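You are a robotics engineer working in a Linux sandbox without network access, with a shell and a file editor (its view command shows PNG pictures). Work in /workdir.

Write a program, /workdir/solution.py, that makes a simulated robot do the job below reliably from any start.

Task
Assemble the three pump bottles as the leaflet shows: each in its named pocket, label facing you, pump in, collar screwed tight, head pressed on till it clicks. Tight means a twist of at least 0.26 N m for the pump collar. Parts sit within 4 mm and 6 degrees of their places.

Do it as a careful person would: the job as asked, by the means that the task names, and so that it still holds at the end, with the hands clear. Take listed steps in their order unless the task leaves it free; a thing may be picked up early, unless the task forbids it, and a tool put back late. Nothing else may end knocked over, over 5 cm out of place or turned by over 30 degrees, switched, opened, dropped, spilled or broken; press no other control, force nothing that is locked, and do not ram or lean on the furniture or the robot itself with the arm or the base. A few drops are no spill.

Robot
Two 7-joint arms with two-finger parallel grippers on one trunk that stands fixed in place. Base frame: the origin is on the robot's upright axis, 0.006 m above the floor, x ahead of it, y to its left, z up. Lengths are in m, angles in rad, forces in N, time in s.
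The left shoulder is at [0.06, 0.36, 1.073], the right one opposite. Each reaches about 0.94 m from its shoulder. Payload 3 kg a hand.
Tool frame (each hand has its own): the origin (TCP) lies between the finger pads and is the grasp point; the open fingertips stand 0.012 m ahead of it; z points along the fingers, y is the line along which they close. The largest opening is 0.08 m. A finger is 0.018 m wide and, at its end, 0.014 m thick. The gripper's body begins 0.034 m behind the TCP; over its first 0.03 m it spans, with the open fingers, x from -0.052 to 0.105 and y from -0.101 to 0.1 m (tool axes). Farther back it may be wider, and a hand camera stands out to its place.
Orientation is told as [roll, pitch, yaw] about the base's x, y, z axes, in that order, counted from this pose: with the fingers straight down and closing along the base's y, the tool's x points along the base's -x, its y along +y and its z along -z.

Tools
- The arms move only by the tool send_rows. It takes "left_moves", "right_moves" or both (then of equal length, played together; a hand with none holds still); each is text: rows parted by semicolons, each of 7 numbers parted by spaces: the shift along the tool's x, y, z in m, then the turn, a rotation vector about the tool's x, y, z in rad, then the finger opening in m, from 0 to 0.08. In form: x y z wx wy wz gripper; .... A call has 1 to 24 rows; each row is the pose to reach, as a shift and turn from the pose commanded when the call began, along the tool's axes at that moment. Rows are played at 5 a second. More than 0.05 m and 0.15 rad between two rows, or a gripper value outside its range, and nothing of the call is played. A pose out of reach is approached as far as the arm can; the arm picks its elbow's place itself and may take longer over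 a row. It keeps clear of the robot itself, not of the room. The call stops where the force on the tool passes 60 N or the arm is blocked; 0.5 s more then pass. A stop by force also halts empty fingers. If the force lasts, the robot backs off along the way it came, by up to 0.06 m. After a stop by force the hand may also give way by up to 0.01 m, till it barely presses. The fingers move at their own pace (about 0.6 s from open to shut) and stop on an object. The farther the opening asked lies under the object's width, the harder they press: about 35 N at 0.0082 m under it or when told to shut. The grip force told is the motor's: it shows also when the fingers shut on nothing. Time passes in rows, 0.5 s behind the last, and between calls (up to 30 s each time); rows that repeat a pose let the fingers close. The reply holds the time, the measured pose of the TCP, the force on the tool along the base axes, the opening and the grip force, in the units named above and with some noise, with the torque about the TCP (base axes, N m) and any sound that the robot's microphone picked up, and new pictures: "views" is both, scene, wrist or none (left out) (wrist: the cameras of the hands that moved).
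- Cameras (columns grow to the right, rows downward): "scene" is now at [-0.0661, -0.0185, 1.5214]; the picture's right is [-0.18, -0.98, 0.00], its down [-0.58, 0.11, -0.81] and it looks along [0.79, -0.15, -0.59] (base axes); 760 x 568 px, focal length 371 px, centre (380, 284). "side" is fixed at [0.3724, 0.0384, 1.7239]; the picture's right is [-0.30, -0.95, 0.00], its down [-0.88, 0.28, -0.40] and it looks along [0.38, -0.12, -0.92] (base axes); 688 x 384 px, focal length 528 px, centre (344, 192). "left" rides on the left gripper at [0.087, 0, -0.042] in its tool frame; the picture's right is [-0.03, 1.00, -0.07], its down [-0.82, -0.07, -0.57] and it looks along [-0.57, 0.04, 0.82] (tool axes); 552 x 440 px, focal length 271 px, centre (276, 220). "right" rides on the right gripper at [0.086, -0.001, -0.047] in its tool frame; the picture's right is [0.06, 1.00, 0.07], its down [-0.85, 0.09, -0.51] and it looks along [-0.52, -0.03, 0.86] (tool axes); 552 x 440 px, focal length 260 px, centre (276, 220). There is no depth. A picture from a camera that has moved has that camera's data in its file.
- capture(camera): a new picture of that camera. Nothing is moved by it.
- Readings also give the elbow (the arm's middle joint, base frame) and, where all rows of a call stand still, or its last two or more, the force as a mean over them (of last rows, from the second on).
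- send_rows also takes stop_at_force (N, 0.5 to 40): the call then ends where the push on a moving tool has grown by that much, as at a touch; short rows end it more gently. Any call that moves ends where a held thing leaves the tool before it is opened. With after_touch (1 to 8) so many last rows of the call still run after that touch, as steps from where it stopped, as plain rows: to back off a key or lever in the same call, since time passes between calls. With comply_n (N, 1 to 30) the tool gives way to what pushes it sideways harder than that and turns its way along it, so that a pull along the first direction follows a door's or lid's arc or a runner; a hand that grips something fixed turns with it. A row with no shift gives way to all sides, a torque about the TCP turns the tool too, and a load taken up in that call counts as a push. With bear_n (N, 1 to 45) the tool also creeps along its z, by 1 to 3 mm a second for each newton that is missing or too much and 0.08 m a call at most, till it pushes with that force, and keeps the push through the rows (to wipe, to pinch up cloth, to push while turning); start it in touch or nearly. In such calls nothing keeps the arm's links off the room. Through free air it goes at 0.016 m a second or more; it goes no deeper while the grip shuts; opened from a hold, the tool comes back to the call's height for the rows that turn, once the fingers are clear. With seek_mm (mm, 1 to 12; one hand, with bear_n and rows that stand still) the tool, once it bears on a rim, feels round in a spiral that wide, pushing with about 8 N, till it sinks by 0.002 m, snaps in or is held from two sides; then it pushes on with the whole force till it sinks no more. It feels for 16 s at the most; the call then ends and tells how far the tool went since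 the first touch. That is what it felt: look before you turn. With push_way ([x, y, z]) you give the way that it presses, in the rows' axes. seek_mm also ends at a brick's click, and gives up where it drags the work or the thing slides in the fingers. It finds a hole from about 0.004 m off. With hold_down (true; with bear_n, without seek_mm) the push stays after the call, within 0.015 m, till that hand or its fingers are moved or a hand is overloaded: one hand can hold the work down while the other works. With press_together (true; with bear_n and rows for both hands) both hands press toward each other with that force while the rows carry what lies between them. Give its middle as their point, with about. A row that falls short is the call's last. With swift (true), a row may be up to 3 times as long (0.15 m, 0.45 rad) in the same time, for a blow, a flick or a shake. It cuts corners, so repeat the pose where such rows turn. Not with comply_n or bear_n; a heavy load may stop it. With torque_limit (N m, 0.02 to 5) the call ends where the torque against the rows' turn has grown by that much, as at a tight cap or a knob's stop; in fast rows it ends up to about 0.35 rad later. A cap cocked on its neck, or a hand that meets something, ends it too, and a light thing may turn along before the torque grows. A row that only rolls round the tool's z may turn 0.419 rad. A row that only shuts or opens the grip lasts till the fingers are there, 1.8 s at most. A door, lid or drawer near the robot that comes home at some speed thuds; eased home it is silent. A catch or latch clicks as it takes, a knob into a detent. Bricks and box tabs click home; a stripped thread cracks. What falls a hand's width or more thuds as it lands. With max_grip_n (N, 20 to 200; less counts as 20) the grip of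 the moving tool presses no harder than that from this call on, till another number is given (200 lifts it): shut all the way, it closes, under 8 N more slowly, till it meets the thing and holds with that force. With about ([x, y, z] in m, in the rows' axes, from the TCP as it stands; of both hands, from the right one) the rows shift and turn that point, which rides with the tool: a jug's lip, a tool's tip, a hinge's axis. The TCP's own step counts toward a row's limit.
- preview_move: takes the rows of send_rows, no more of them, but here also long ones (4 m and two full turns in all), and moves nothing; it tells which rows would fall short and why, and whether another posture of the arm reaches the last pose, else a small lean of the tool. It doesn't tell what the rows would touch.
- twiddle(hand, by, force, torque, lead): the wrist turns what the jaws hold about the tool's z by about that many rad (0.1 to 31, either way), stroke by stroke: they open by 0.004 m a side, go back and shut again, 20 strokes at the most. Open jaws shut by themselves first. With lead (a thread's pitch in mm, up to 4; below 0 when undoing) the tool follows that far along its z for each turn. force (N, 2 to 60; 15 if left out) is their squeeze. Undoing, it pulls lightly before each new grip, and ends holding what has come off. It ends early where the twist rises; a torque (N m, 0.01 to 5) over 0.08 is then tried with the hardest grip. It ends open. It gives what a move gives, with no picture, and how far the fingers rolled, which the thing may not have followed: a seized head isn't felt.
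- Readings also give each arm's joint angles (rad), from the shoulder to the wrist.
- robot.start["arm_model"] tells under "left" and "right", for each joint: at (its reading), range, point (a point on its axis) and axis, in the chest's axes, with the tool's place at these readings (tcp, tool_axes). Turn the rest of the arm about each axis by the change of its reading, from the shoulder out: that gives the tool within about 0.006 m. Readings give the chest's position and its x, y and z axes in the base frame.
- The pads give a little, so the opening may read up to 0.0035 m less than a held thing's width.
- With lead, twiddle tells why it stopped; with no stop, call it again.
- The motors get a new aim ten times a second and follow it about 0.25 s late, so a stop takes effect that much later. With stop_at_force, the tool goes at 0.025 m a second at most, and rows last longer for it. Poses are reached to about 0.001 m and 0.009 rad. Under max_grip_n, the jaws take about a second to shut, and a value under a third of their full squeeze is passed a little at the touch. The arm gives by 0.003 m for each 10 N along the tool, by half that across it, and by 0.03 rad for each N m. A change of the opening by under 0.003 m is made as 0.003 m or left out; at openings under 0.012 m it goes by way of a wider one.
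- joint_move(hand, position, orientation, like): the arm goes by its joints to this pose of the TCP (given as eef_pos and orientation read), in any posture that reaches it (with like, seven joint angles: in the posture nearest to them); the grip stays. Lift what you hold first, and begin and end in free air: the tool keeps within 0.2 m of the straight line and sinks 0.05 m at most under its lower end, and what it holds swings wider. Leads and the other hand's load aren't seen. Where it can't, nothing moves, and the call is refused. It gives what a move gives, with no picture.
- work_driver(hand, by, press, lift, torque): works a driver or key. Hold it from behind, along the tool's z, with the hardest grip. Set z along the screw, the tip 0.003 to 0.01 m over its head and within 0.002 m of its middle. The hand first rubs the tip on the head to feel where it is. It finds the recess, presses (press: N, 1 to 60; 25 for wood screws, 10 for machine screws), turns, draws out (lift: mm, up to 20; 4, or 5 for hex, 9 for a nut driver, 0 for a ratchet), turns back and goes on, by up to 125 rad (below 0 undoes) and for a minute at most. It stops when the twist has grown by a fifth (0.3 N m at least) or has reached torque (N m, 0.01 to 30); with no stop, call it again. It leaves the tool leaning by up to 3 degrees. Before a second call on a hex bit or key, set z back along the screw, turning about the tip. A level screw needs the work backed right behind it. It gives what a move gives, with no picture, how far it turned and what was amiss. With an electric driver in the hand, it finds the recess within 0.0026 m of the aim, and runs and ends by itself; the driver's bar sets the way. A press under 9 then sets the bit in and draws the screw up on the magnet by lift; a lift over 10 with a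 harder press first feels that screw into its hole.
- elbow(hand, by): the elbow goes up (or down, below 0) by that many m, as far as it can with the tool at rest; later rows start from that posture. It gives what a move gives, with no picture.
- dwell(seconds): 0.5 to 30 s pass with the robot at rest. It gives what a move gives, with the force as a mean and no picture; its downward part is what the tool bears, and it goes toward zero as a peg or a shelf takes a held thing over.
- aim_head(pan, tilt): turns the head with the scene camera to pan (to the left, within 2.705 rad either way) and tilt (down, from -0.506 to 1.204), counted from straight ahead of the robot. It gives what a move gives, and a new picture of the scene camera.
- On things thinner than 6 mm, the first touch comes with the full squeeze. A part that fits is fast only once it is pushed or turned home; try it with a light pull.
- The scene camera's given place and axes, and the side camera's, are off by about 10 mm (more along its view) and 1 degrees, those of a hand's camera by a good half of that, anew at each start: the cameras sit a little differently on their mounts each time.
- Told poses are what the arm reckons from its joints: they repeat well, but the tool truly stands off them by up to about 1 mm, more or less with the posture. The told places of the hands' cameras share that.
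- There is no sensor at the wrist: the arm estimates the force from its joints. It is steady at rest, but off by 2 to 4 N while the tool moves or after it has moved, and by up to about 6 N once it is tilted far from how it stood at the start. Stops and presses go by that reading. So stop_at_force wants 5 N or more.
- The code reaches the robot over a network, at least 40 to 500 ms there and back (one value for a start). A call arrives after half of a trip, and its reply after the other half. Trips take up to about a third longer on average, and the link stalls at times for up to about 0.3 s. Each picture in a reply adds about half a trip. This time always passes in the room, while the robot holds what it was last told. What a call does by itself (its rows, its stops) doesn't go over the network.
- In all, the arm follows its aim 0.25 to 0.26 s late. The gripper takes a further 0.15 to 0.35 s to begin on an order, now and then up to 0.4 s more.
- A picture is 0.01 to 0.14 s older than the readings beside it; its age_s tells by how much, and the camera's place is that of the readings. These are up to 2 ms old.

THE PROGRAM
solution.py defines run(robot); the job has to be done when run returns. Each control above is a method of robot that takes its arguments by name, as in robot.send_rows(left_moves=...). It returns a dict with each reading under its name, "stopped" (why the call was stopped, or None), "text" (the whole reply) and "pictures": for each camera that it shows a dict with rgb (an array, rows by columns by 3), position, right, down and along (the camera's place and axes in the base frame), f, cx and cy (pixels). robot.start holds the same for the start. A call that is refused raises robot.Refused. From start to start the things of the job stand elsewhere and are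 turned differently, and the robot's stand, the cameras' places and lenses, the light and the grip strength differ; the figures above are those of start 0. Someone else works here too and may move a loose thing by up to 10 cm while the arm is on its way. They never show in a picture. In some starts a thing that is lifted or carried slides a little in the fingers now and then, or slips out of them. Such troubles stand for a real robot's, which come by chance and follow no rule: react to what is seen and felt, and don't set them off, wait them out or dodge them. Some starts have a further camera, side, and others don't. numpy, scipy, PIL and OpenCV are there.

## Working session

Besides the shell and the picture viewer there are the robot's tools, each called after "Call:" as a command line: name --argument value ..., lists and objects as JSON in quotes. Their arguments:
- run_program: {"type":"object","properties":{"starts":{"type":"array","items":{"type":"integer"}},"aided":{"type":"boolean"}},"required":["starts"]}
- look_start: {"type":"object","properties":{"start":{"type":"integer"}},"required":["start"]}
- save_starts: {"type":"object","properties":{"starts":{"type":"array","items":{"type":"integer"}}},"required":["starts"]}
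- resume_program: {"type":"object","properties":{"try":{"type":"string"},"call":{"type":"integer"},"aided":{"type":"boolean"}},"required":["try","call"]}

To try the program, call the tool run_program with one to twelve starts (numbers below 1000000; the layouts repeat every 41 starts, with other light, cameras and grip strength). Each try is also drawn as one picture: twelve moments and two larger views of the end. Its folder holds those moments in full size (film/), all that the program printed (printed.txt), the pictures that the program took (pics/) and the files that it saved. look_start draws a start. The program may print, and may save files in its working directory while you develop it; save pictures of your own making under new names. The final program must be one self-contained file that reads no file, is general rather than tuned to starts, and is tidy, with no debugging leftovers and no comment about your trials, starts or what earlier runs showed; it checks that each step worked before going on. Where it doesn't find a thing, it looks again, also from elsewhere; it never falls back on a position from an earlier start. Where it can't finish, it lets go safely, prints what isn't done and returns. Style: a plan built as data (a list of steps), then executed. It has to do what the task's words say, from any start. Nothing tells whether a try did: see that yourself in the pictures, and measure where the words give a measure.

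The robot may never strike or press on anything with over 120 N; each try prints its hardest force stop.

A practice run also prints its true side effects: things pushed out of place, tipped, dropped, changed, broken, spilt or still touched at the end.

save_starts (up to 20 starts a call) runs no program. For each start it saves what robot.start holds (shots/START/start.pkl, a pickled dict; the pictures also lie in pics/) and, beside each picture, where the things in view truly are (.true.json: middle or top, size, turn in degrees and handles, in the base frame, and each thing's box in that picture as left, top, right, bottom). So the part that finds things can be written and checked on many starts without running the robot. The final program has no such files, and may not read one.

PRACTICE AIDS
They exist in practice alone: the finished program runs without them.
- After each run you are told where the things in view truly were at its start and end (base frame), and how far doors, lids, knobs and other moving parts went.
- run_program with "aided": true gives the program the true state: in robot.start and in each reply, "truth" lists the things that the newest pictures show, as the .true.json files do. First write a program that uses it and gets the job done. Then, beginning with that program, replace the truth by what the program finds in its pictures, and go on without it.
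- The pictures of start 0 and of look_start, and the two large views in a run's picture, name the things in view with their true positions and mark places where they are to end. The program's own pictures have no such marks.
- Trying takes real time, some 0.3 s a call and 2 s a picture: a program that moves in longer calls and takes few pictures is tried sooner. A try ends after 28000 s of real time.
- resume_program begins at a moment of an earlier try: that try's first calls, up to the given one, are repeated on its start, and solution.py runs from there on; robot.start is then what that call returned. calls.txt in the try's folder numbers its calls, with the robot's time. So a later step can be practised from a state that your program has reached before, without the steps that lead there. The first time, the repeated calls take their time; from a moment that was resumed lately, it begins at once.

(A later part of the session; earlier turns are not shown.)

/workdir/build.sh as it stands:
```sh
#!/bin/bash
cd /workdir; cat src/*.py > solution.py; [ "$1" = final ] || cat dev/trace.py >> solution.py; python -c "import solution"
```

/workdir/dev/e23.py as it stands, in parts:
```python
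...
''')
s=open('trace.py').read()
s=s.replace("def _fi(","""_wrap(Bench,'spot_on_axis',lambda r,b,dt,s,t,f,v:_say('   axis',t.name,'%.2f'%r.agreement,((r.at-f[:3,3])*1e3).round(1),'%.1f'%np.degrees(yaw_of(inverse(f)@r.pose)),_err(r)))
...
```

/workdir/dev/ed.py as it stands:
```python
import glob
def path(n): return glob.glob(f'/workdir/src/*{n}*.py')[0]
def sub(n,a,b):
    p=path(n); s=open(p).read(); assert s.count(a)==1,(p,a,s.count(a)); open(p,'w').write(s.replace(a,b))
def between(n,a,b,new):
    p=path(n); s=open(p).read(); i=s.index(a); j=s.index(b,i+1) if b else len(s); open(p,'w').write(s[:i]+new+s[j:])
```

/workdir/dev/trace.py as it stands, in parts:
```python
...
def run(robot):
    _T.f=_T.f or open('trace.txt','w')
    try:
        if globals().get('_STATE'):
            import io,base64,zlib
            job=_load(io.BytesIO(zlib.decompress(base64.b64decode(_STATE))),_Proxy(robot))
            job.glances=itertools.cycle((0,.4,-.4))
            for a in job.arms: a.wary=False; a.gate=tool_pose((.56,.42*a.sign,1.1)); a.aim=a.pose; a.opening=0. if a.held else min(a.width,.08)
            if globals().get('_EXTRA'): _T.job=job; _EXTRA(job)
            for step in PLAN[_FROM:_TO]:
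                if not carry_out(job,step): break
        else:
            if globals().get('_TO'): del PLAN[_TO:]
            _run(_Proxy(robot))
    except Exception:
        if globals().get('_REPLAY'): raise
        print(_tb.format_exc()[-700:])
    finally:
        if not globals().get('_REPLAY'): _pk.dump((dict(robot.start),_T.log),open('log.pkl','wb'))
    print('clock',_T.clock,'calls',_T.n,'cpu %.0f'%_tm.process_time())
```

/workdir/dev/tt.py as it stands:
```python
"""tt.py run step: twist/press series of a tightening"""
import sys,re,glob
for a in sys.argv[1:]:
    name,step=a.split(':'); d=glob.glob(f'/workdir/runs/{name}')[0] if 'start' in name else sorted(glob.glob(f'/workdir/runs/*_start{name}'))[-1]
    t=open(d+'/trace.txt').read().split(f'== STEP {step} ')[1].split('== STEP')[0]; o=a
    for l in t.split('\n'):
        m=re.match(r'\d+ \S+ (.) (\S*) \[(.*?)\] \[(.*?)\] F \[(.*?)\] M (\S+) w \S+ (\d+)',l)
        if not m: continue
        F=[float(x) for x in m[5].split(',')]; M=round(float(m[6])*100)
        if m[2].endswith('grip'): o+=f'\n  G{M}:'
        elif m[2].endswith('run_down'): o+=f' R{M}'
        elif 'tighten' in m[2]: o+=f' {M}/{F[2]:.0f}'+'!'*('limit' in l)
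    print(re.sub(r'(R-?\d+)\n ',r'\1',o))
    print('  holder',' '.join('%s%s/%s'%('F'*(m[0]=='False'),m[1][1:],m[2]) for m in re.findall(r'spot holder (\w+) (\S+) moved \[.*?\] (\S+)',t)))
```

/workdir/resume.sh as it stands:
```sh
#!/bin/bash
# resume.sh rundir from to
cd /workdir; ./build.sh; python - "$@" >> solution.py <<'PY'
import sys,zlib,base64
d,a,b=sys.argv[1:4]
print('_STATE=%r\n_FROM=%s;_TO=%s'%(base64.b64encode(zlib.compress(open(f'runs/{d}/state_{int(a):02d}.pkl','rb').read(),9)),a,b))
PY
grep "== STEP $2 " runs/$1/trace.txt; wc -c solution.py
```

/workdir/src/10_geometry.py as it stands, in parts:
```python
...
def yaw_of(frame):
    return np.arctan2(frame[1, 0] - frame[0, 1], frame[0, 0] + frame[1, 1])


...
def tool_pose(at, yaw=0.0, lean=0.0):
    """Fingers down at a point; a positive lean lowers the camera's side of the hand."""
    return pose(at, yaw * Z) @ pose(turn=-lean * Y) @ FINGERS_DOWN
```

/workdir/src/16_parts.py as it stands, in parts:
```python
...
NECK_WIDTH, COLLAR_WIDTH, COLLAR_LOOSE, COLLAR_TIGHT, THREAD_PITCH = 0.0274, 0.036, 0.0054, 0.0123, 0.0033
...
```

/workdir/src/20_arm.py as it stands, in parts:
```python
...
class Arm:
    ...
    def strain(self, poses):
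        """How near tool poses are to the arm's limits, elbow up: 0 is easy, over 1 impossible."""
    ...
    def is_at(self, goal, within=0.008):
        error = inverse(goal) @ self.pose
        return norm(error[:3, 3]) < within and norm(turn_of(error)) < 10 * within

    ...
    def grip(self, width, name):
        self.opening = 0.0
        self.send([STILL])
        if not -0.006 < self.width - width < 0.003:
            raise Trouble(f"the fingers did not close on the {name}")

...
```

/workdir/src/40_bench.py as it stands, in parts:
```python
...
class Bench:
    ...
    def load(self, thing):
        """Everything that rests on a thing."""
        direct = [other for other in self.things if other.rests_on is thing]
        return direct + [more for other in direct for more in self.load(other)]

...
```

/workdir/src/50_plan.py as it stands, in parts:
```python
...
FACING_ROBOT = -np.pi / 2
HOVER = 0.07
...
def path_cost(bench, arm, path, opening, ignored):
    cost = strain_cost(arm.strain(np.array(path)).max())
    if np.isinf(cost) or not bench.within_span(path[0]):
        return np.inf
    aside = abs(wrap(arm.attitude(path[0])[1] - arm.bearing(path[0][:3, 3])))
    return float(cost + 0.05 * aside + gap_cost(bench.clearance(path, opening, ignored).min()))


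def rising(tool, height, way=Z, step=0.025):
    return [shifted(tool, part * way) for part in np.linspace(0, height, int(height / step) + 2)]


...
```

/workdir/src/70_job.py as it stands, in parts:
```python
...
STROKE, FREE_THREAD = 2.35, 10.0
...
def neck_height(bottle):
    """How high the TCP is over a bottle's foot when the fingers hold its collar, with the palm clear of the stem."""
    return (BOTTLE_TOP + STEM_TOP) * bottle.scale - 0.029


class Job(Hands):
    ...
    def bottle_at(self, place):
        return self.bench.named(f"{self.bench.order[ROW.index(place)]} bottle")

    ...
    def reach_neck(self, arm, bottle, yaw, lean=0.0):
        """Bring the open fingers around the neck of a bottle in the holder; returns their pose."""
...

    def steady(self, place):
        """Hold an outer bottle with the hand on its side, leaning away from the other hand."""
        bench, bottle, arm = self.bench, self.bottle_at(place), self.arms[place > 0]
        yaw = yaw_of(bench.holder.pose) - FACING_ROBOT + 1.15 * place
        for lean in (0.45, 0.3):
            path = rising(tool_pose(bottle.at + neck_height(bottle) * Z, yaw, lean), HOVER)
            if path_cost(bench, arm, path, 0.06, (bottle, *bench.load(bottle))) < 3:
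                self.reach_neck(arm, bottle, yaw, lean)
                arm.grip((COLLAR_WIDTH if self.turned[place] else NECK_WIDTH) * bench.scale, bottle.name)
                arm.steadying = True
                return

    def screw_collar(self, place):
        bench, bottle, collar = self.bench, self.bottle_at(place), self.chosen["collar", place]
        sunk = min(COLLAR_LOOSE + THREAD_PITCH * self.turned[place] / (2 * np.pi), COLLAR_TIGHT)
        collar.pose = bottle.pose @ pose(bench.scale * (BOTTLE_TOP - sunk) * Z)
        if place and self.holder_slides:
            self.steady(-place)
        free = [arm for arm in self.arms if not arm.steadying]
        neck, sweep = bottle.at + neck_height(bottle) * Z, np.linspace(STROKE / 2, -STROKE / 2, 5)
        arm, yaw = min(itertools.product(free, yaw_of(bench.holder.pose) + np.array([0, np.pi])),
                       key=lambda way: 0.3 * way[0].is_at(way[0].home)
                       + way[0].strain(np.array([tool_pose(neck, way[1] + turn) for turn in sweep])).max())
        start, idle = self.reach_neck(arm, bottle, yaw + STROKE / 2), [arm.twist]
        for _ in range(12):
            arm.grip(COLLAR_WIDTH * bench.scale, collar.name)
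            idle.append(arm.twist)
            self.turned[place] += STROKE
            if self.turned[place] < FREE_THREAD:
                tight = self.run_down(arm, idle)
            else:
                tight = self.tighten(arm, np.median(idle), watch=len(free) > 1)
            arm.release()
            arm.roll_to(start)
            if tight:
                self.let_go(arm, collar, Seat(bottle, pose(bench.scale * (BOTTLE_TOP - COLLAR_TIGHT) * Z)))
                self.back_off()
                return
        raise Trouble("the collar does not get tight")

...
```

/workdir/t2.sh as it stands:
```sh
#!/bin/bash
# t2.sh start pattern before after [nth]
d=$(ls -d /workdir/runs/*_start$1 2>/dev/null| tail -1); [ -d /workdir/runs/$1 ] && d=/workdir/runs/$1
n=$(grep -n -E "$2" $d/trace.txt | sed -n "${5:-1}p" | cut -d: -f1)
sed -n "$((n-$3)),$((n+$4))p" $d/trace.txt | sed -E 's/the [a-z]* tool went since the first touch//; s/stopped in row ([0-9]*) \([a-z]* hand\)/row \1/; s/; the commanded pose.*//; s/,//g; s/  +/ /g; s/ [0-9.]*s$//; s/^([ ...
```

```bash
cd /workdir/dev && python - <<'E'
from ed import *
between('70','    def steady(self, place):','    def screw_collar','''    def steady(self, place):
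        """Hold an outer bottle with the hand on its side, leaning away from the other hand, if there is room."""
        bench, bottle, arm = self.bench, self.bottle_at(place), self.arms[place > 0]
        attitude = yaw_of(bench.holder.pose) - FACING_ROBOT - 1.15 * arm.sign, 0.5
        path = rising(tool_pose(bottle.at + neck_height(bottle) * Z, *attitude), HOVER)
        if path_cost(bench, arm, path, 0.06, (bottle, *bench.load(bottle))) < 3:
            self.reach_neck(arm, bottle, *attitude)
            arm.grip((COLLAR_WIDTH if self.turned[place] else NECK_WIDTH) * bench.scale, bottle.name)
            arm.steadying = True

''')
between('70','        neck, sweep = bottle.at','        for _ in range(12):','''        neck, front = bottle.at + neck_height(bottle) * Z, yaw_of(bench.holder.pose) - FACING_ROBOT
        sweeps = {arm: front - arm.sign * np.pi / 2 + np.linspace(STROKE, -STROKE, 5) / 2 for arm in free}
        arm = min(free, key=lambda arm: 0.3 * arm.is_at(arm.home)
                  + max(arm.strain(tool_pose(neck, yaw)) for yaw in sweeps[arm]))
        start, idle = self.reach_neck(arm, bottle, sweeps[arm][0]), [arm.twist]
''')
s=open('trace.py').read().replace("a.wary=False;","a.wary=a.steadying=False; job.__dict__.setdefault('holder_slides',False);"); open('trace.py','w').write(s)
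E
cd .. && ./resume.sh 042_start262 9 15
```

```text
== STEP 9 screw the left collar tight after call 174
125923 solution.py
```

Call:
resume_program --try "042_start262" --call 174 --aided true

```text
start 262: the program ran to its end; ended at 861 s after 397 calls; force stops 0; side effects: none; picture: runs/048_start262/film.png
truly, at the start (base frame, m): stone bottle holder middle [0.804, 0.108, 0.757], turned -138.0 degrees; brown shampoo bottle middle [0.801, 0.445, 0.802], turned -150.0 degrees; pump with dip tube middle [0.816, -0.152, 0.823], turned 116.0 degrees; green conditioner bottle middle [0.681, 0.462, 0.802], turned 175.0 degrees; pump with dip tube middle [0.796, -0.224, 0.823], turned 42.0 degrees; blue body wash bottle middle [0.738, 0.346, 0.802], turned 50.0 degrees; pump with dip tube middle [0.777, -0.296, 0.823], turned -23.0 degrees; pump collar middle [0.739, -0.124, 0.752], turned -67.0 degrees; pump head middle [0.658, -0.128, 0.755], turned -14.0 degrees; pump collar middle [0.717, -0.224, 0.752], turned -153.0 degrees; pump head middle [0.68, -0.187, 0.755], turned -9.0 degrees; pump collar middle [0.712, -0.279, 0.752], turned -143.0 degrees; pump head middle [0.653, -0.284, 0.755], turned 79.0 degrees; bottle tray middle [0.763, 0.411, 0.747], turned -78.0 degrees; pump tray middle [0.734, -0.207, 0.799], turned -105.0 degrees
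truly, at the end (base frame, m): stone bottle holder middle [0.633, 0.109, 0.757], turned -98.0 degrees; brown shampoo bottle middle [0.644, 0.193, 0.807], turned -97.0 degrees; pump with dip tube middle [0.622, 0.026, 0.829], turned 147.0 degrees; green conditioner bottle middle [0.633, 0.109, 0.807], turned -98.0 degrees; pump with dip tube middle [0.644, 0.193, 0.829], turned 96.0 degrees; blue body wash bottle middle [0.622, 0.026, 0.807], turned -96.0 degrees; pump with dip tube middle [0.633, 0.11, 0.829], turned 20.0 degrees; pump collar middle [0.644, 0.193, 0.861], turned -81.0 degrees; pump head middle [0.658, -0.131, 0.755], turned -14.0 degrees; pump collar middle [0.633, 0.109, 0.861], turned -140.0 degrees; pump head middle [0.631, 0.194, 0.903], turned -97.0 degrees; pump collar middle [0.622, 0.026, 0.861], turned -170.0 degrees; pump head middle [0.653, -0.286, 0.755], turned 78.0 degrees; bottle tray middle [0.763, 0.411, 0.747], turned -78.0 degrees
Trying to put the left head on: the first head does not sit in its place.
clock 860.3 calls 397 cpu 62
```

```bash
cd /workdir && python dev/tt.py 262:9 262:11 262:13 | cut -c1-420; ./t2.sh 262 "== STEP 13 " 0 22; ./t2.sh 262 "== STEP 14 " 12 0; ./t2.sh 262 "does not sit" 24 12
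```

```text
262:9
  G15: R9 G-5: R16 G4: R2 G-5: R9 G2: 3/17 14/22 18/26 5/25 3/26 5/25 8/26 3/27 -7/28 -7/27 8/28 5/26 15/28 -3/25 0/29 16/24 8/26 1/30 7/26 16/29 20/24 10/28 3/28 -10/28 -5/27 3/1
  G4: 3/18 13/21 13/26 9/27 -2/24 26/28 18/23 20/31 -3/30 2/28 13/30 7/26 10/31 20/28 7/26 1/26 22/26 5/27 12/27 2/26 -9/28 12/25 44/26 46/36 51/38 41/37 58/38 65/39 19/4
  holder .72/-0.3 .52/-0.3 .53/0.1 .51/-0.4 .52/0.1 .52/-0.8 .56/0.6 .56/-0.1 .59/0.0 .61/0.6 .52/-0.0 .55/0.2 .51/-0.2 .50/0.3 .53/-1.0 .52/0.4 .56/-0.1 .58/-0.9 .60/-1.0 .59/0.1 .71/-0.2
262:11
  G7: R6 G8: R17 G16: R4 G3: R1 G11: 13/16 4/20 8/25 9/23 8/24 16/27 16/28 13/28 21/26 1/27 16/27 12/29 11/26 30/27 33/35 21/37 15/40 22/38 7/40 13/33 10/29 -1/28 1/26 9/27 13/28 15/27 15/29 9/27 4/0
  G4: 18/18 6/21 10/26 15/25 3/26 5/25 11/28 5/27 15/27 18/26 12/26 4/26 1/29 1/27 -11/26 7/28 11/25 5/27 10/26 8/30 13/28 49/27 46/32 44/37 54/40 53/39 61/38 -2/1
  holder .70/-0.7 .70/-0.0 .51/-0.1 .52/0.2 .54/0.0 .42/0.1 .48/-0.2 .55/0.3 .55/-0.1 .59/-0.1 .58/-0.3 .59/0.3 .52/-0.1 .52/0.1 .51/0.0 .42/0.3 .57/-0.3 .57/-0.0 .57/-0.1 .58/-0.4 .49/-2.4 .70/0.9
262:13
  G16: R3 G21: R-5 G8: R9 G-1: R7 G-9: -6/16 4/22 6/25 9/25 5/26 2/26 7/26 2/28 5/27 13/25 4/26 13/26 3/27 9/26 12/27 -4/27 -3/26 6/26 18/26 19/26 14/27 9/28 5/26 13/26 -1/28 0/2
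  G13: 13/16 1/21 12/24 17/27 21/26 1/26 0/26 0/25 7/28 1/27 -5/28 10/26 7/27 5/27 2/25 15/28 12/25 7/26 4/26 -4/26 0/28 11/25 50/26 54/34 54/36 50/42 53/46 67/48 7/3 6/3
  holder .72/-1.1 .56/-0.0 .59/-0.3 .59/-0.4 .53/-0.1 .60/0.5 .57/-0.1 .59/-0.0 .55/0.1 .51/0.2 .52/-0.2 .59/-0.4 .56/0.1 .54/-0.5 .57/0.5 .58/-0.1 .60/-0.8 .57/-5.4 .60/-0.6 .47/0.4 .65/-2.1
== STEP 13 screw the right collar tight after call 257
258 r travel.move [.6266 .0248 .927] [.004 .0 2.671] F [.4 1.2 -.7] M .02 w .0464 0
259 PIC right screw_collar.reach_neck.picture
 spot holder True .72 moved [-2.7 1.6 . ] -1.1 err [-. 1. .3] yaw -0 tilt 0/0
 spot blue bottle True .77 moved [-1.2 -.4 . ] .0 err [-1.9 1.8 .4] yaw -0 tilt 0/0
260 r settle.move [.6218 .0256 .9232] [.004 .0 2.669] F [.1 .5 -.3] M .14 w .0464 0
261 r settle.move [.6217 .0256 .9231] [.004 .0 2.669] F [.0 .6 -.2] M .14 w .0464 0
262 r reach.feel [.6207 .0264 .8723] [.005 .0 2.677] F [.5 -.7 .0] M .12 w .0464 0
263 r grip [.6209 .0263 .8721] [.003 .0 2.677] F [.3 -.4 .3] M .16 w .035 66
264 r run_down [.621 .0261 .8708] [.002 -.002 .328] F [.9 .0 .5] M .03 w .035 66
265 r release [.621 .0261 .8708] [.002 -.002 .328] F [.5 .1 -.2] M .02 w .0608 0
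266 r roll_to [.6209 .0256 .8724] [-.003 .0 2.679] F [.2 .4 .0] M .2 w .0608 0
267 r grip [.6212 .0255 .8724] [-.003 -.002 2.677] F [.2 .5 -.2] M .21 w .0353 66
268 r run_down [.6211 .0255 .8716] [-.003 -.002 .326] F [.1 .6 .0] M -.05 w .0353 66
269 r release [.6212 .0257 .8715] [-.001 .0 .321] F [.6 .7 -.5] M -.04 w .0612 0
270 r roll_to [.6214 .0257 .8726] [.005 -.002 2.676] F [-.4 -.1 .1] M .1 w .0612 0
271 r grip [.6213 .0259 .8724] [.005 -.002 2.674] F [-.2 .1 .1] M .08 w .035 66
272 r run_down [.621 .0267 .8713] [.005 .0 .328] F [1.2 1.5 -.6] M .09 w .035 66
273 r release [.6212 .0256 .8712] [-.004 .002 .328] F [.9 .1 -.8] M .14 w .0612 0
274 r roll_to [.6212 .0256 .8718] [.0 .0 2.674] F [.4 .4 -.7] M .01 w .0612 0
275 r grip [.6212 .0259 .8726] [.0 .0 2.674] F [.6 .7 -.5] M -.01 w .035 66
276 r run_down [.6216 .0261 .8713] [-.002 -.004 .326] F [.7 .3 .9] M .07 w .035 66
277 r release [.6215 .0262 .8713] [-.002 -.004 .326] F [.7 .7 .2] M .06 w .0612 0
356 PIC right tighten.holder_drag.picture
 spot holder True .47 moved [-2.5 -3.1 . ] .4 err [ 3.3 -1.5 .3] yaw 1 tilt 0/0
357 r tighten [.6219 .0249 .8702] [.003 -.004 .543] F [1.0 .8 3.4] M .06 w .035 64
358 r release [.6206 .0248 .868] [.003 -.004 .543] F [.3 .3 -1.3] M .08 w .0608 0
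359 r roll_to [.621 .0259 .8712] [.007 -.002 2.681] F [-.1 -.7 -.7] M .01 w .0608 0
360 r let_go.release [.621 .0259 .8716] [.007 -.002 2.677] F [.2 -.3 -.7] M -.01 w .0608 0
361 r let_go.move [.6207 .0261 .8896] [.005 -.002 2.677] F [1.1 .4 -.6] M -.11 w .0608 0
362 PIC right screw_collar.let_go.picture
 spot holder True .65 moved [.3 1.8 . ] -2.1 err [. 1.9 .3] yaw -0 tilt 0/0
 axis second collar .70 [-.1 -.2 1.1] .0 err [.1 1.3 1.7] yaw 0 tilt 0/0
363 r let_go.move [.6209 .0259 .9412] [.005 -.002 2.677] F [-.1 .7 -.1] M -.21 w .0608 0
364 r back_off.feel [.6207 .0258 1.0109] [.005 -.002 2.677] F [1.4 .5 -.3] M -.12 w .0608 0
== STEP 14 put the left head on after call 364
 spot brown bottle True .58 moved [-.2 .1 . ] .0 err [-.6 -.5 .4] yaw -0 tilt 0/0
375 l settle.move [.6431 .1926 .9298] [.005 -.304 -2.773] F [.4 1.9 -2.9] M .08 w .0232 66
376 l touch.move [.6445 .1877 .928] [.0 -.294 -2.765] F [.1 1.1 -2.4] M .16 w .0232 66
377 l touch.feel [.6444 .187 .9206] [.0 -.296 -2.766] F [.9 -1.3 -1.5] M .07 w .0232 66 TOUCH
378 l touch.move [.643 .1933 .9235] [.0 -.296 -2.766] F [.9 .1 -.2] M .15 w .0232 66
379 l touch.feel [.6434 .1935 .9184] [.0 -.299 -2.766] F [.2 .3 -2.4] M .07 w .0232 66 TOUCH
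380 l shove.feel [.6435 .1928 .9116] [.003 -.297 -2.768] F [-.7 1.3 .5] M .06 w .0232 66 heard: snap TOUCH
381 l let_go.release [.6427 .1938 .9111] [.003 -.297 -2.768] F [.2 .0 -2.1] M .03 w .0494 0
382 l let_go.move [.6428 .1942 .929] [.003 -.297 -2.768] F [.9 2.2 .2] M .2 w .0494 0
383 PIC left put.let_go.picture
 spot holder True .61 moved [.3 .3 . ] -.1 err [-.4 .2 .3] yaw 1 tilt 0/0
 axis first head .15 [ .1 -.1 -2. ] 13.8 err [-.6 -2.9 -1.8] yaw 14 tilt 0/0
384 l let_go.feel [.6429 .1932 .9111] [.004 -.298 -2.768] F [-.7 1.6 .4] M .17 w .0494 0
385 l let_go.feel [.6505 .1958 .9097] [.004 -.298 -2.768] F [-.3 1.5 -1.3] M .1 w .0494 0
386 l let_go.move [.6441 .1932 .9293] [.003 -.297 -2.768] F [1.2 .4 -2.6] M .0 w .0494 0
387 PIC left put.let_go.picture
 spot holder True .61 moved [.2 . . ] .0 err [-.2 .3 .3] yaw 1 tilt 0/0
 axis first head .15 [ . -. -1.8] 21.7 err [-.1 -4.5 -1.6] yaw 22 tilt 0/0
388 l let_go.feel [.6433 .1923 .9121] [.003 -.297 -2.768] F [.6 1.0 -1.8] M .19 w .0494 0
389 l let_go.feel [.6359 .1888 .9138] [.003 -.297 -2.768] F [1.1 1.7 -.1] M .11 w .0494 0
390 l let_go.move [.6435 .1919 .9293] [.003 -.297 -2.768] F [-.6 .3 -1.2] M .17 w .0494 0
391 PIC left put.let_go.picture
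 spot holder True .61 moved [ . -.2 . ] -.0 err [-.1 .1 .3] yaw 1 tilt 0/0
 axis first head .17 [ . -.1 -1.5] 19.9 err [-.1 -4.4 -1.3] yaw 20 tilt 0/0
!! Trying to put the left head on: the first head does not sit in its place.
392 l feel [.6437 .193 .9992] [.003 -.297 -2.768] F [1.5 .9 -1.4] M .02 w .0494 0
393 l travel.move [.5629 .1629 1.0693] [.038 -.139 .104] F [-.8 .8 -1.0] M .02 w .0802 0
394 l travel.move [.5552 .1604 1.0763] [.002 -.19 .377] F [1.7 2.0 -2.6] M -.06 w .0802 0
395 PIC left look_from_front.look.picture
396 l travel.move [.5688 .2491 1.0765] [-.002 -.187 -.63] F [.1 .7 .8] M .13 w .0802 0
397 PIC left look_from_front.look.picture
 spot holder True .66 moved [ .8 -.1 . ] -.1 err [.7 . .3] yaw 1 tilt 0/0
 axis first head .65 [ . -. -.4] .7 err [ .7 -.2 -.2] yaw 0 tilt 0/0
!! clock 860.3 calls 397 cpu 62
```

```bash
cd /workdir && ./resume.sh 042_start262 9 14 && echo "_EXTRA=lambda job: setattr(job,'holder_slides',True)" >> solution.py
```

```text
== STEP 9 screw the left collar tight after call 174
125923 solution.py
```

Call:
resume_program --try "042_start262" --call 174

```text
start 262: the program ran to its end; ended at 853 s after 443 calls; force stops 0; side effects: none; picture: runs/049_start262/film.png
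truly, at the start (base frame, m): stone bottle holder middle [0.804, 0.108, 0.757], turned -138.0 degrees; brown shampoo bottle middle [0.801, 0.445, 0.802], turned -150.0 degrees; pump with dip tube middle [0.816, -0.152, 0.823], turned 116.0 degrees; green conditioner bottle middle [0.681, 0.462, 0.802], turned 175.0 degrees; pump with dip tube middle [0.796, -0.224, 0.823], turned 42.0 degrees; blue body wash bottle middle [0.738, 0.346, 0.802], turned 50.0 degrees; pump with dip tube middle [0.777, -0.296, 0.823], turned -23.0 degrees; pump collar middle [0.739, -0.124, 0.752], turned -67.0 degrees; pump head middle [0.658, -0.128, 0.755], turned -14.0 degrees; pump collar middle [0.717, -0.224, 0.752], turned -153.0 degrees; pump head middle [0.68, -0.187, 0.755], turned -9.0 degrees; pump collar middle [0.712, -0.279, 0.752], turned -143.0 degrees; pump head middle [0.653, -0.284, 0.755], turned 79.0 degrees; bottle tray middle [0.763, 0.411, 0.747], turned -78.0 degrees; pump tray middle [0.734, -0.207, 0.799], turned -105.0 degrees
truly, at the end (base frame, m): stone bottle holder middle [0.629, 0.116, 0.757], turned -93.0 degrees; brown shampoo bottle middle [0.633, 0.2, 0.807], turned -93.0 degrees; pump with dip tube middle [0.624, 0.032, 0.829], turned 159.0 degrees; green conditioner bottle middle [0.628, 0.116, 0.807], turned -92.0 degrees; pump with dip tube middle [0.633, 0.201, 0.829], turned 101.0 degrees; blue body wash bottle middle [0.624, 0.032, 0.807], turned -94.0 degrees; pump with dip tube middle [0.628, 0.116, 0.829], turned -54.0 degrees; pump collar middle [0.633, 0.2, 0.861], turned -78.0 degrees; pump head middle [0.658, -0.131, 0.755], turned -14.0 degrees; pump collar middle [0.628, 0.116, 0.861], turned -134.0 degrees; pump head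 middle [0.68, -0.19, 0.755], turned -9.0 degrees; pump collar middle [0.624, 0.032, 0.861], turned 179.0 degrees; pump head middle [0.653, -0.286, 0.755], turned 78.0 degrees; bottle tray middle [0.763, 0.411, 0.747], turned -78.0 degrees; pump tray middle [0.734, -0.211, 0.799], turned -106.0 degrees
clock 853.4 calls 443 cpu 25
```

```bash
cd /workdir && ./build.sh; python dev/tt.py 262:9 262:13 | cut -c1-420; ./t2.sh 262 "== STEP 9 " 0 20; ./t2.sh 262 "== STEP 10 " 18 4; ./t2.sh 262 "== STEP 13 " 0 20; ls runs/049_start262/film
```

```text
262:9
  G21:
  G22: R22 G6: R10 G-4: R3 G6: R-4 G-1: 0/19 5/21 3/24 10/26 -2/26 14/28 17/25 12/27 25/29 5/25 -1/28 6/26 7/27 7/26 7/27 12/28 9/29 3/26 -1/28 14/26 12/25 -2/29 16/28 8/27 24/27 11/2
  G0: -2/18 23/22 14/24 14/25 -1/27 25/27 18/26 20/31 16/32 7/30 6/28 20/29 19/25 1/26 18/24 9/29 -5/28 5/26 -11/29 -6/24 -3/30 27/25 31/27 30/35 37/35 47/38 70/41 83/38 39/1
  holder .67/-0.3 .66/0.4 .69/-1.1
262:13
  G-2:
  G13: R-6 G3: R2 G-5: R-1 G9: R10 G3: 4/17 -5/20 -2/23 8/25 -17/26 -6/27 -9/26 -1/26 9/28 14/27 6/26 15/26 -4/28 9/26 4/27 9/27 7/27 4/26 18/26 14/26 16/27 9/26 -14/27 -2/28 4/25 -7/2
  G-3: -5/18 16/20 13/23 17/24 3/27 23/26 11/26 10/27 9/27 8/27 7/26 1/29 6/27 -2/26 15/26 11/29 1/28 -14/28 -3/26 -1/27 26/27 31/32 32/36 40/38 41/38 52/38 70/41 11/2
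  holder .57/-0.1 .73/-0.4 .65/-0.4
== STEP 9 screw the left collar tight after call 0
1 r travel.move [.636 .0254 .9267] [.003 -.506 1.145] F [1.0 -.8 -1.6] M .11 w .0464 0
2 PIC right steady.reach_neck.picture
 spot holder True .67 moved [-.3 2.1 . ] -.3 no truth
 spot blue bottle True .77 moved [-. -.2 . ] .0 no truth
3 r settle.move [.6346 .0239 .9222] [.003 -.506 1.145] F [.3 .2 -1.8] M .11 w .0464 0
4 r settle.move [.6349 .0242 .9233] [-.002 -.497 1.147] F [1.0 -.1 -1.7] M .2 w .0464 0
5 r settle.move [.6352 .0249 .9229] [.0 -.497 1.147] F [.4 -.2 -1.4] M .16 w .0464 0
6 r reach.feel [.6356 .0257 .8724] [.0 -.497 1.147] F [.8 .1 -1.6] M .2 w .0464 0
7 r steady.grip [.6356 .0248 .8729] [.002 -.503 1.145] F [.5 -.1 -1.8] M .21 w .0262 66
8 l travel.move [.6368 .193 .9274] [.002 .004 -.403] F [.2 .1 1.0] M .13 w .046 0
9 PIC left screw_collar.reach_neck.picture
 spot holder True .66 moved [-1.4 -1.7 . ] .4 no truth
 spot brown bottle True .74 moved [-.1 .2 . ] .0 no truth
10 l settle.move [.6331 .1932 .9234] [-.002 -.002 -.401] F [-.2 1.0 -1.0] M -.04 w .046 0
11 l settle.move [.6343 .1932 .9224] [-.002 .0 -.401] F [-.3 2.1 -.2] M -.04 w .046 0
12 l reach.feel [.634 .1927 .8727] [-.002 .0 -.403] F [.0 .2 1.0] M .23 w .046 0
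13 l grip [.634 .1928 .8728] [-.001 .0 -.401] F [.0 .1 .8] M .22 w .035 66
14 l run_down [.6338 .1926 .8715] [.002 .007 -2.756] F [2.1 3.0 .1] M .22 w .035 66
15 l release [.6339 .1926 .8715] [.0 -.002 -2.756] F [1.0 1.7 -.6] M .07 w .0612 0
16 l roll_to [.6343 .1927 .8724] [-.002 -.005 -.407] F [.7 2.4 -.2] M .12 w .0612 0
81 l tighten [.6375 .1911 .87] [.007 .002 -2.499] F [-.3 1.4 27.2] M .31 w .035 66
82 l tighten [.638 .191 .87] [.007 .003 -2.511] F [-4.1 2.5 34.8] M .3 w .035 66
83 l tighten [.6381 .1912 .8698] [.01 .01 -2.543] F [-2.9 1.4 34.7] M .37 w .035 66
84 l tighten [.6382 .191 .8696] [.003 .007 -2.579] F [-2.5 2.3 37.9] M .47 w .035 66
85 l tighten [.6388 .1908 .8694] [.002 .009 -2.608] F [-2.0 3.2 40.6] M .7 w .0346 66
86 l tighten [.6391 .1909 .8694] [.002 .012 -2.644] F [1.0 .7 37.8] M .83 w .0346 66
87 l tighten [.6362 .1922 .8696] [.003 .003 -2.639] F [3.4 .3 1.4] M .39 w .0346 66
88 l release [.6342 .1922 .8686] [.0 -.005 -2.648] F [1.3 .9 -.6] M .09 w .0604 0
89 l roll_to [.6333 .1925 .8717] [-.007 .004 -.408] F [-.3 .9 .2] M .01 w .0604 0
90 l let_go.release [.6333 .1927 .8715] [-.005 .004 -.412] F [-.3 .9 .2] M .02 w .0604 0
91 l let_go.move [.633 .1923 .8892] [-.007 .003 -.412] F [1.6 -.8 -2.9] M .13 w .0604 0
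92 PIC left screw_collar.let_go.picture
 spot holder True .69 moved [.8 .4 . ] -1.1 no truth
 axis first collar .68 [-.1 -.2 .4] -.0 no truth
93 l let_go.move [.633 .1924 .9414] [-.007 .004 -.41] F [.2 1.4 -2.7] M .02 w .0604 0
94 l back_off.feel [.6331 .1918 1.0115] [-.005 .004 -.412] F [-.3 .0 -2.6] M .07 w .0604 0
95 r back_off.release [.6352 .0252 .8727] [.002 -.503 1.145] F [1.5 -.2 -1.2] M .21 w .0521 0
96 r back_off.feel [.6348 .0256 .9426] [.002 -.503 1.145] F [.1 .2 -3.2] M -.03 w .0521 0
== STEP 10 lay the middle collar on after call 96
 plan second collar right cost 4.1 lean .4 at [. . .0245] way [-.4 .3 .9]
 plan third collar right cost 1.7 lean .1 at [. . .017] way [-.4 .3 .9]
 plan third collar right cost 1.7 lean .1 at [. . .017] way [-.4 .3 .9]
97 l park.move [.5601 .4205 1.1005] [.004 -.003 .002] F [2.6 3.4 .2] M -.05 w .0604 0
== STEP 13 screw the right collar tight after call 348
349 r park.move [.5598 -.4201 1.1021] [-.002 -.002 -.002] F [.1 1.3 -.1] M -.11 w .0608 0
350 r park.fold [.4198 -.4202 1.0999] [.002 .0 -.002] F [1.2 .5 -.3] M .04 w .0608 0
351 l travel.move [.6322 .1962 .9269] [.002 -.497 -1.192] F [-1.6 .7 -.9] M .15 w .0464 0
352 PIC left steady.reach_neck.picture
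 spot holder True .57 moved [-1. 1.5 . ] -.1 no truth
 spot brown bottle True .70 moved [ .5 -.1 . ] .0 no truth
353 l settle.move [.6322 .1987 .9227] [.0 -.499 -1.186] F [2.3 1.8 .0] M -.06 w .0464 0
354 l settle.move [.6323 .1988 .9229] [.0 -.499 -1.186] F [2.3 1.9 .0] M -.05 w .0464 0
355 l reach.feel [.6333 .198 .8728] [.0 -.497 -1.196] F [2.4 4.1 -2.1] M -.03 w .0464 0
356 l steady.grip [.6334 .1982 .8726] [.0 -.497 -1.196] F [2.7 3.4 -2.2] M -.02 w .035 66
357 r travel.move [.6243 .0306 .9264] [.007 .002 2.707] F [1.2 .0 1.2] M .02 w .0456 0
358 PIC right screw_collar.reach_neck.picture
 spot holder True .73 moved [-.2 1.8 . ] -.4 no truth
 spot blue bottle True .76 moved [-. .1 . ] .0 no truth
359 r settle.move [.6241 .0319 .9229] [.005 .002 2.704] F [1.0 .6 .8] M .1 w .0456 0
360 r reach.feel [.6246 .0321 .8723] [-.003 -.004 2.703] F [-.1 .2 .4] M .13 w .0456 0
361 r grip [.6247 .032 .8723] [-.003 -.004 2.703] F [-.3 .3 .3] M .13 w .035 66
362 r run_down [.6252 .0318 .8709] [-.004 .0 .358] F [2.0 -1.7 -.1] M -.06 w .035 66
363 r release [.624 .0319 .8712] [.005 -.003 .356] F [.4 .6 -.5] M .04 w .0608 0
364 r roll_to [.6245 .032 .8725] [-.002 .002 2.703] F [1.5 .2 -.3] M .04 w .0608 0
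00_342s.png
01_382s.png
02_403s.png
03_447s.png
04_500s.png
05_529s.png
06_586s.png
07_618s.png
08_686s.png
09_763s.png
10_804s.png
11_853s.png
```

View /workdir/runs/049_start262/film.png

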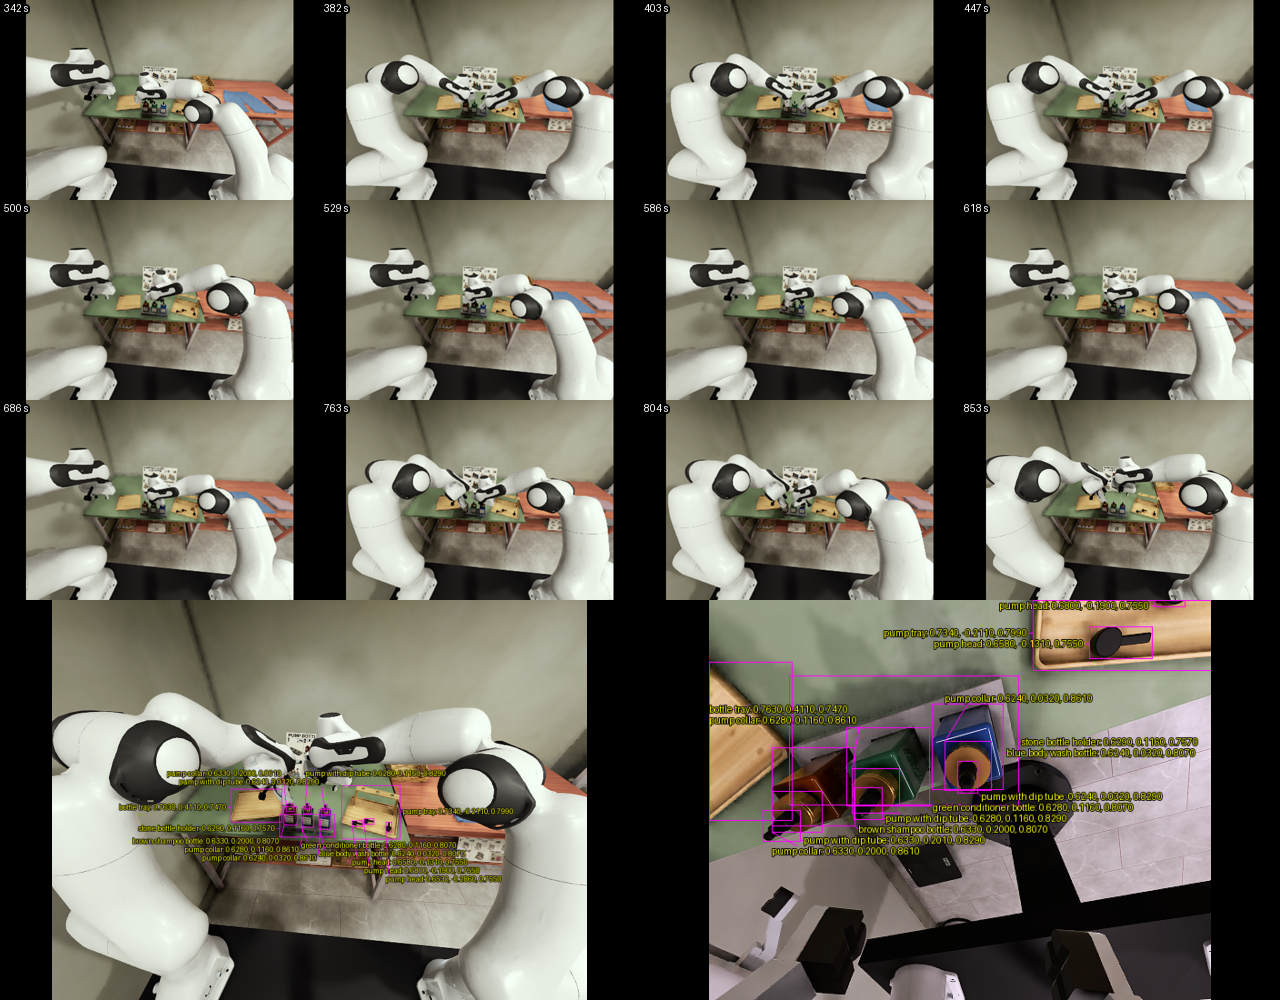

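```bash
cd /workdir && ./build.sh && tail -2 solution.py
```

```text
        if not globals().get('_REPLAY'): _pk.dump((dict(robot.start),_T.log),open('log.pkl','wb'))
    print('clock',_T.clock,'calls',_T.n,'cpu %.0f'%_tm.process_time())
```

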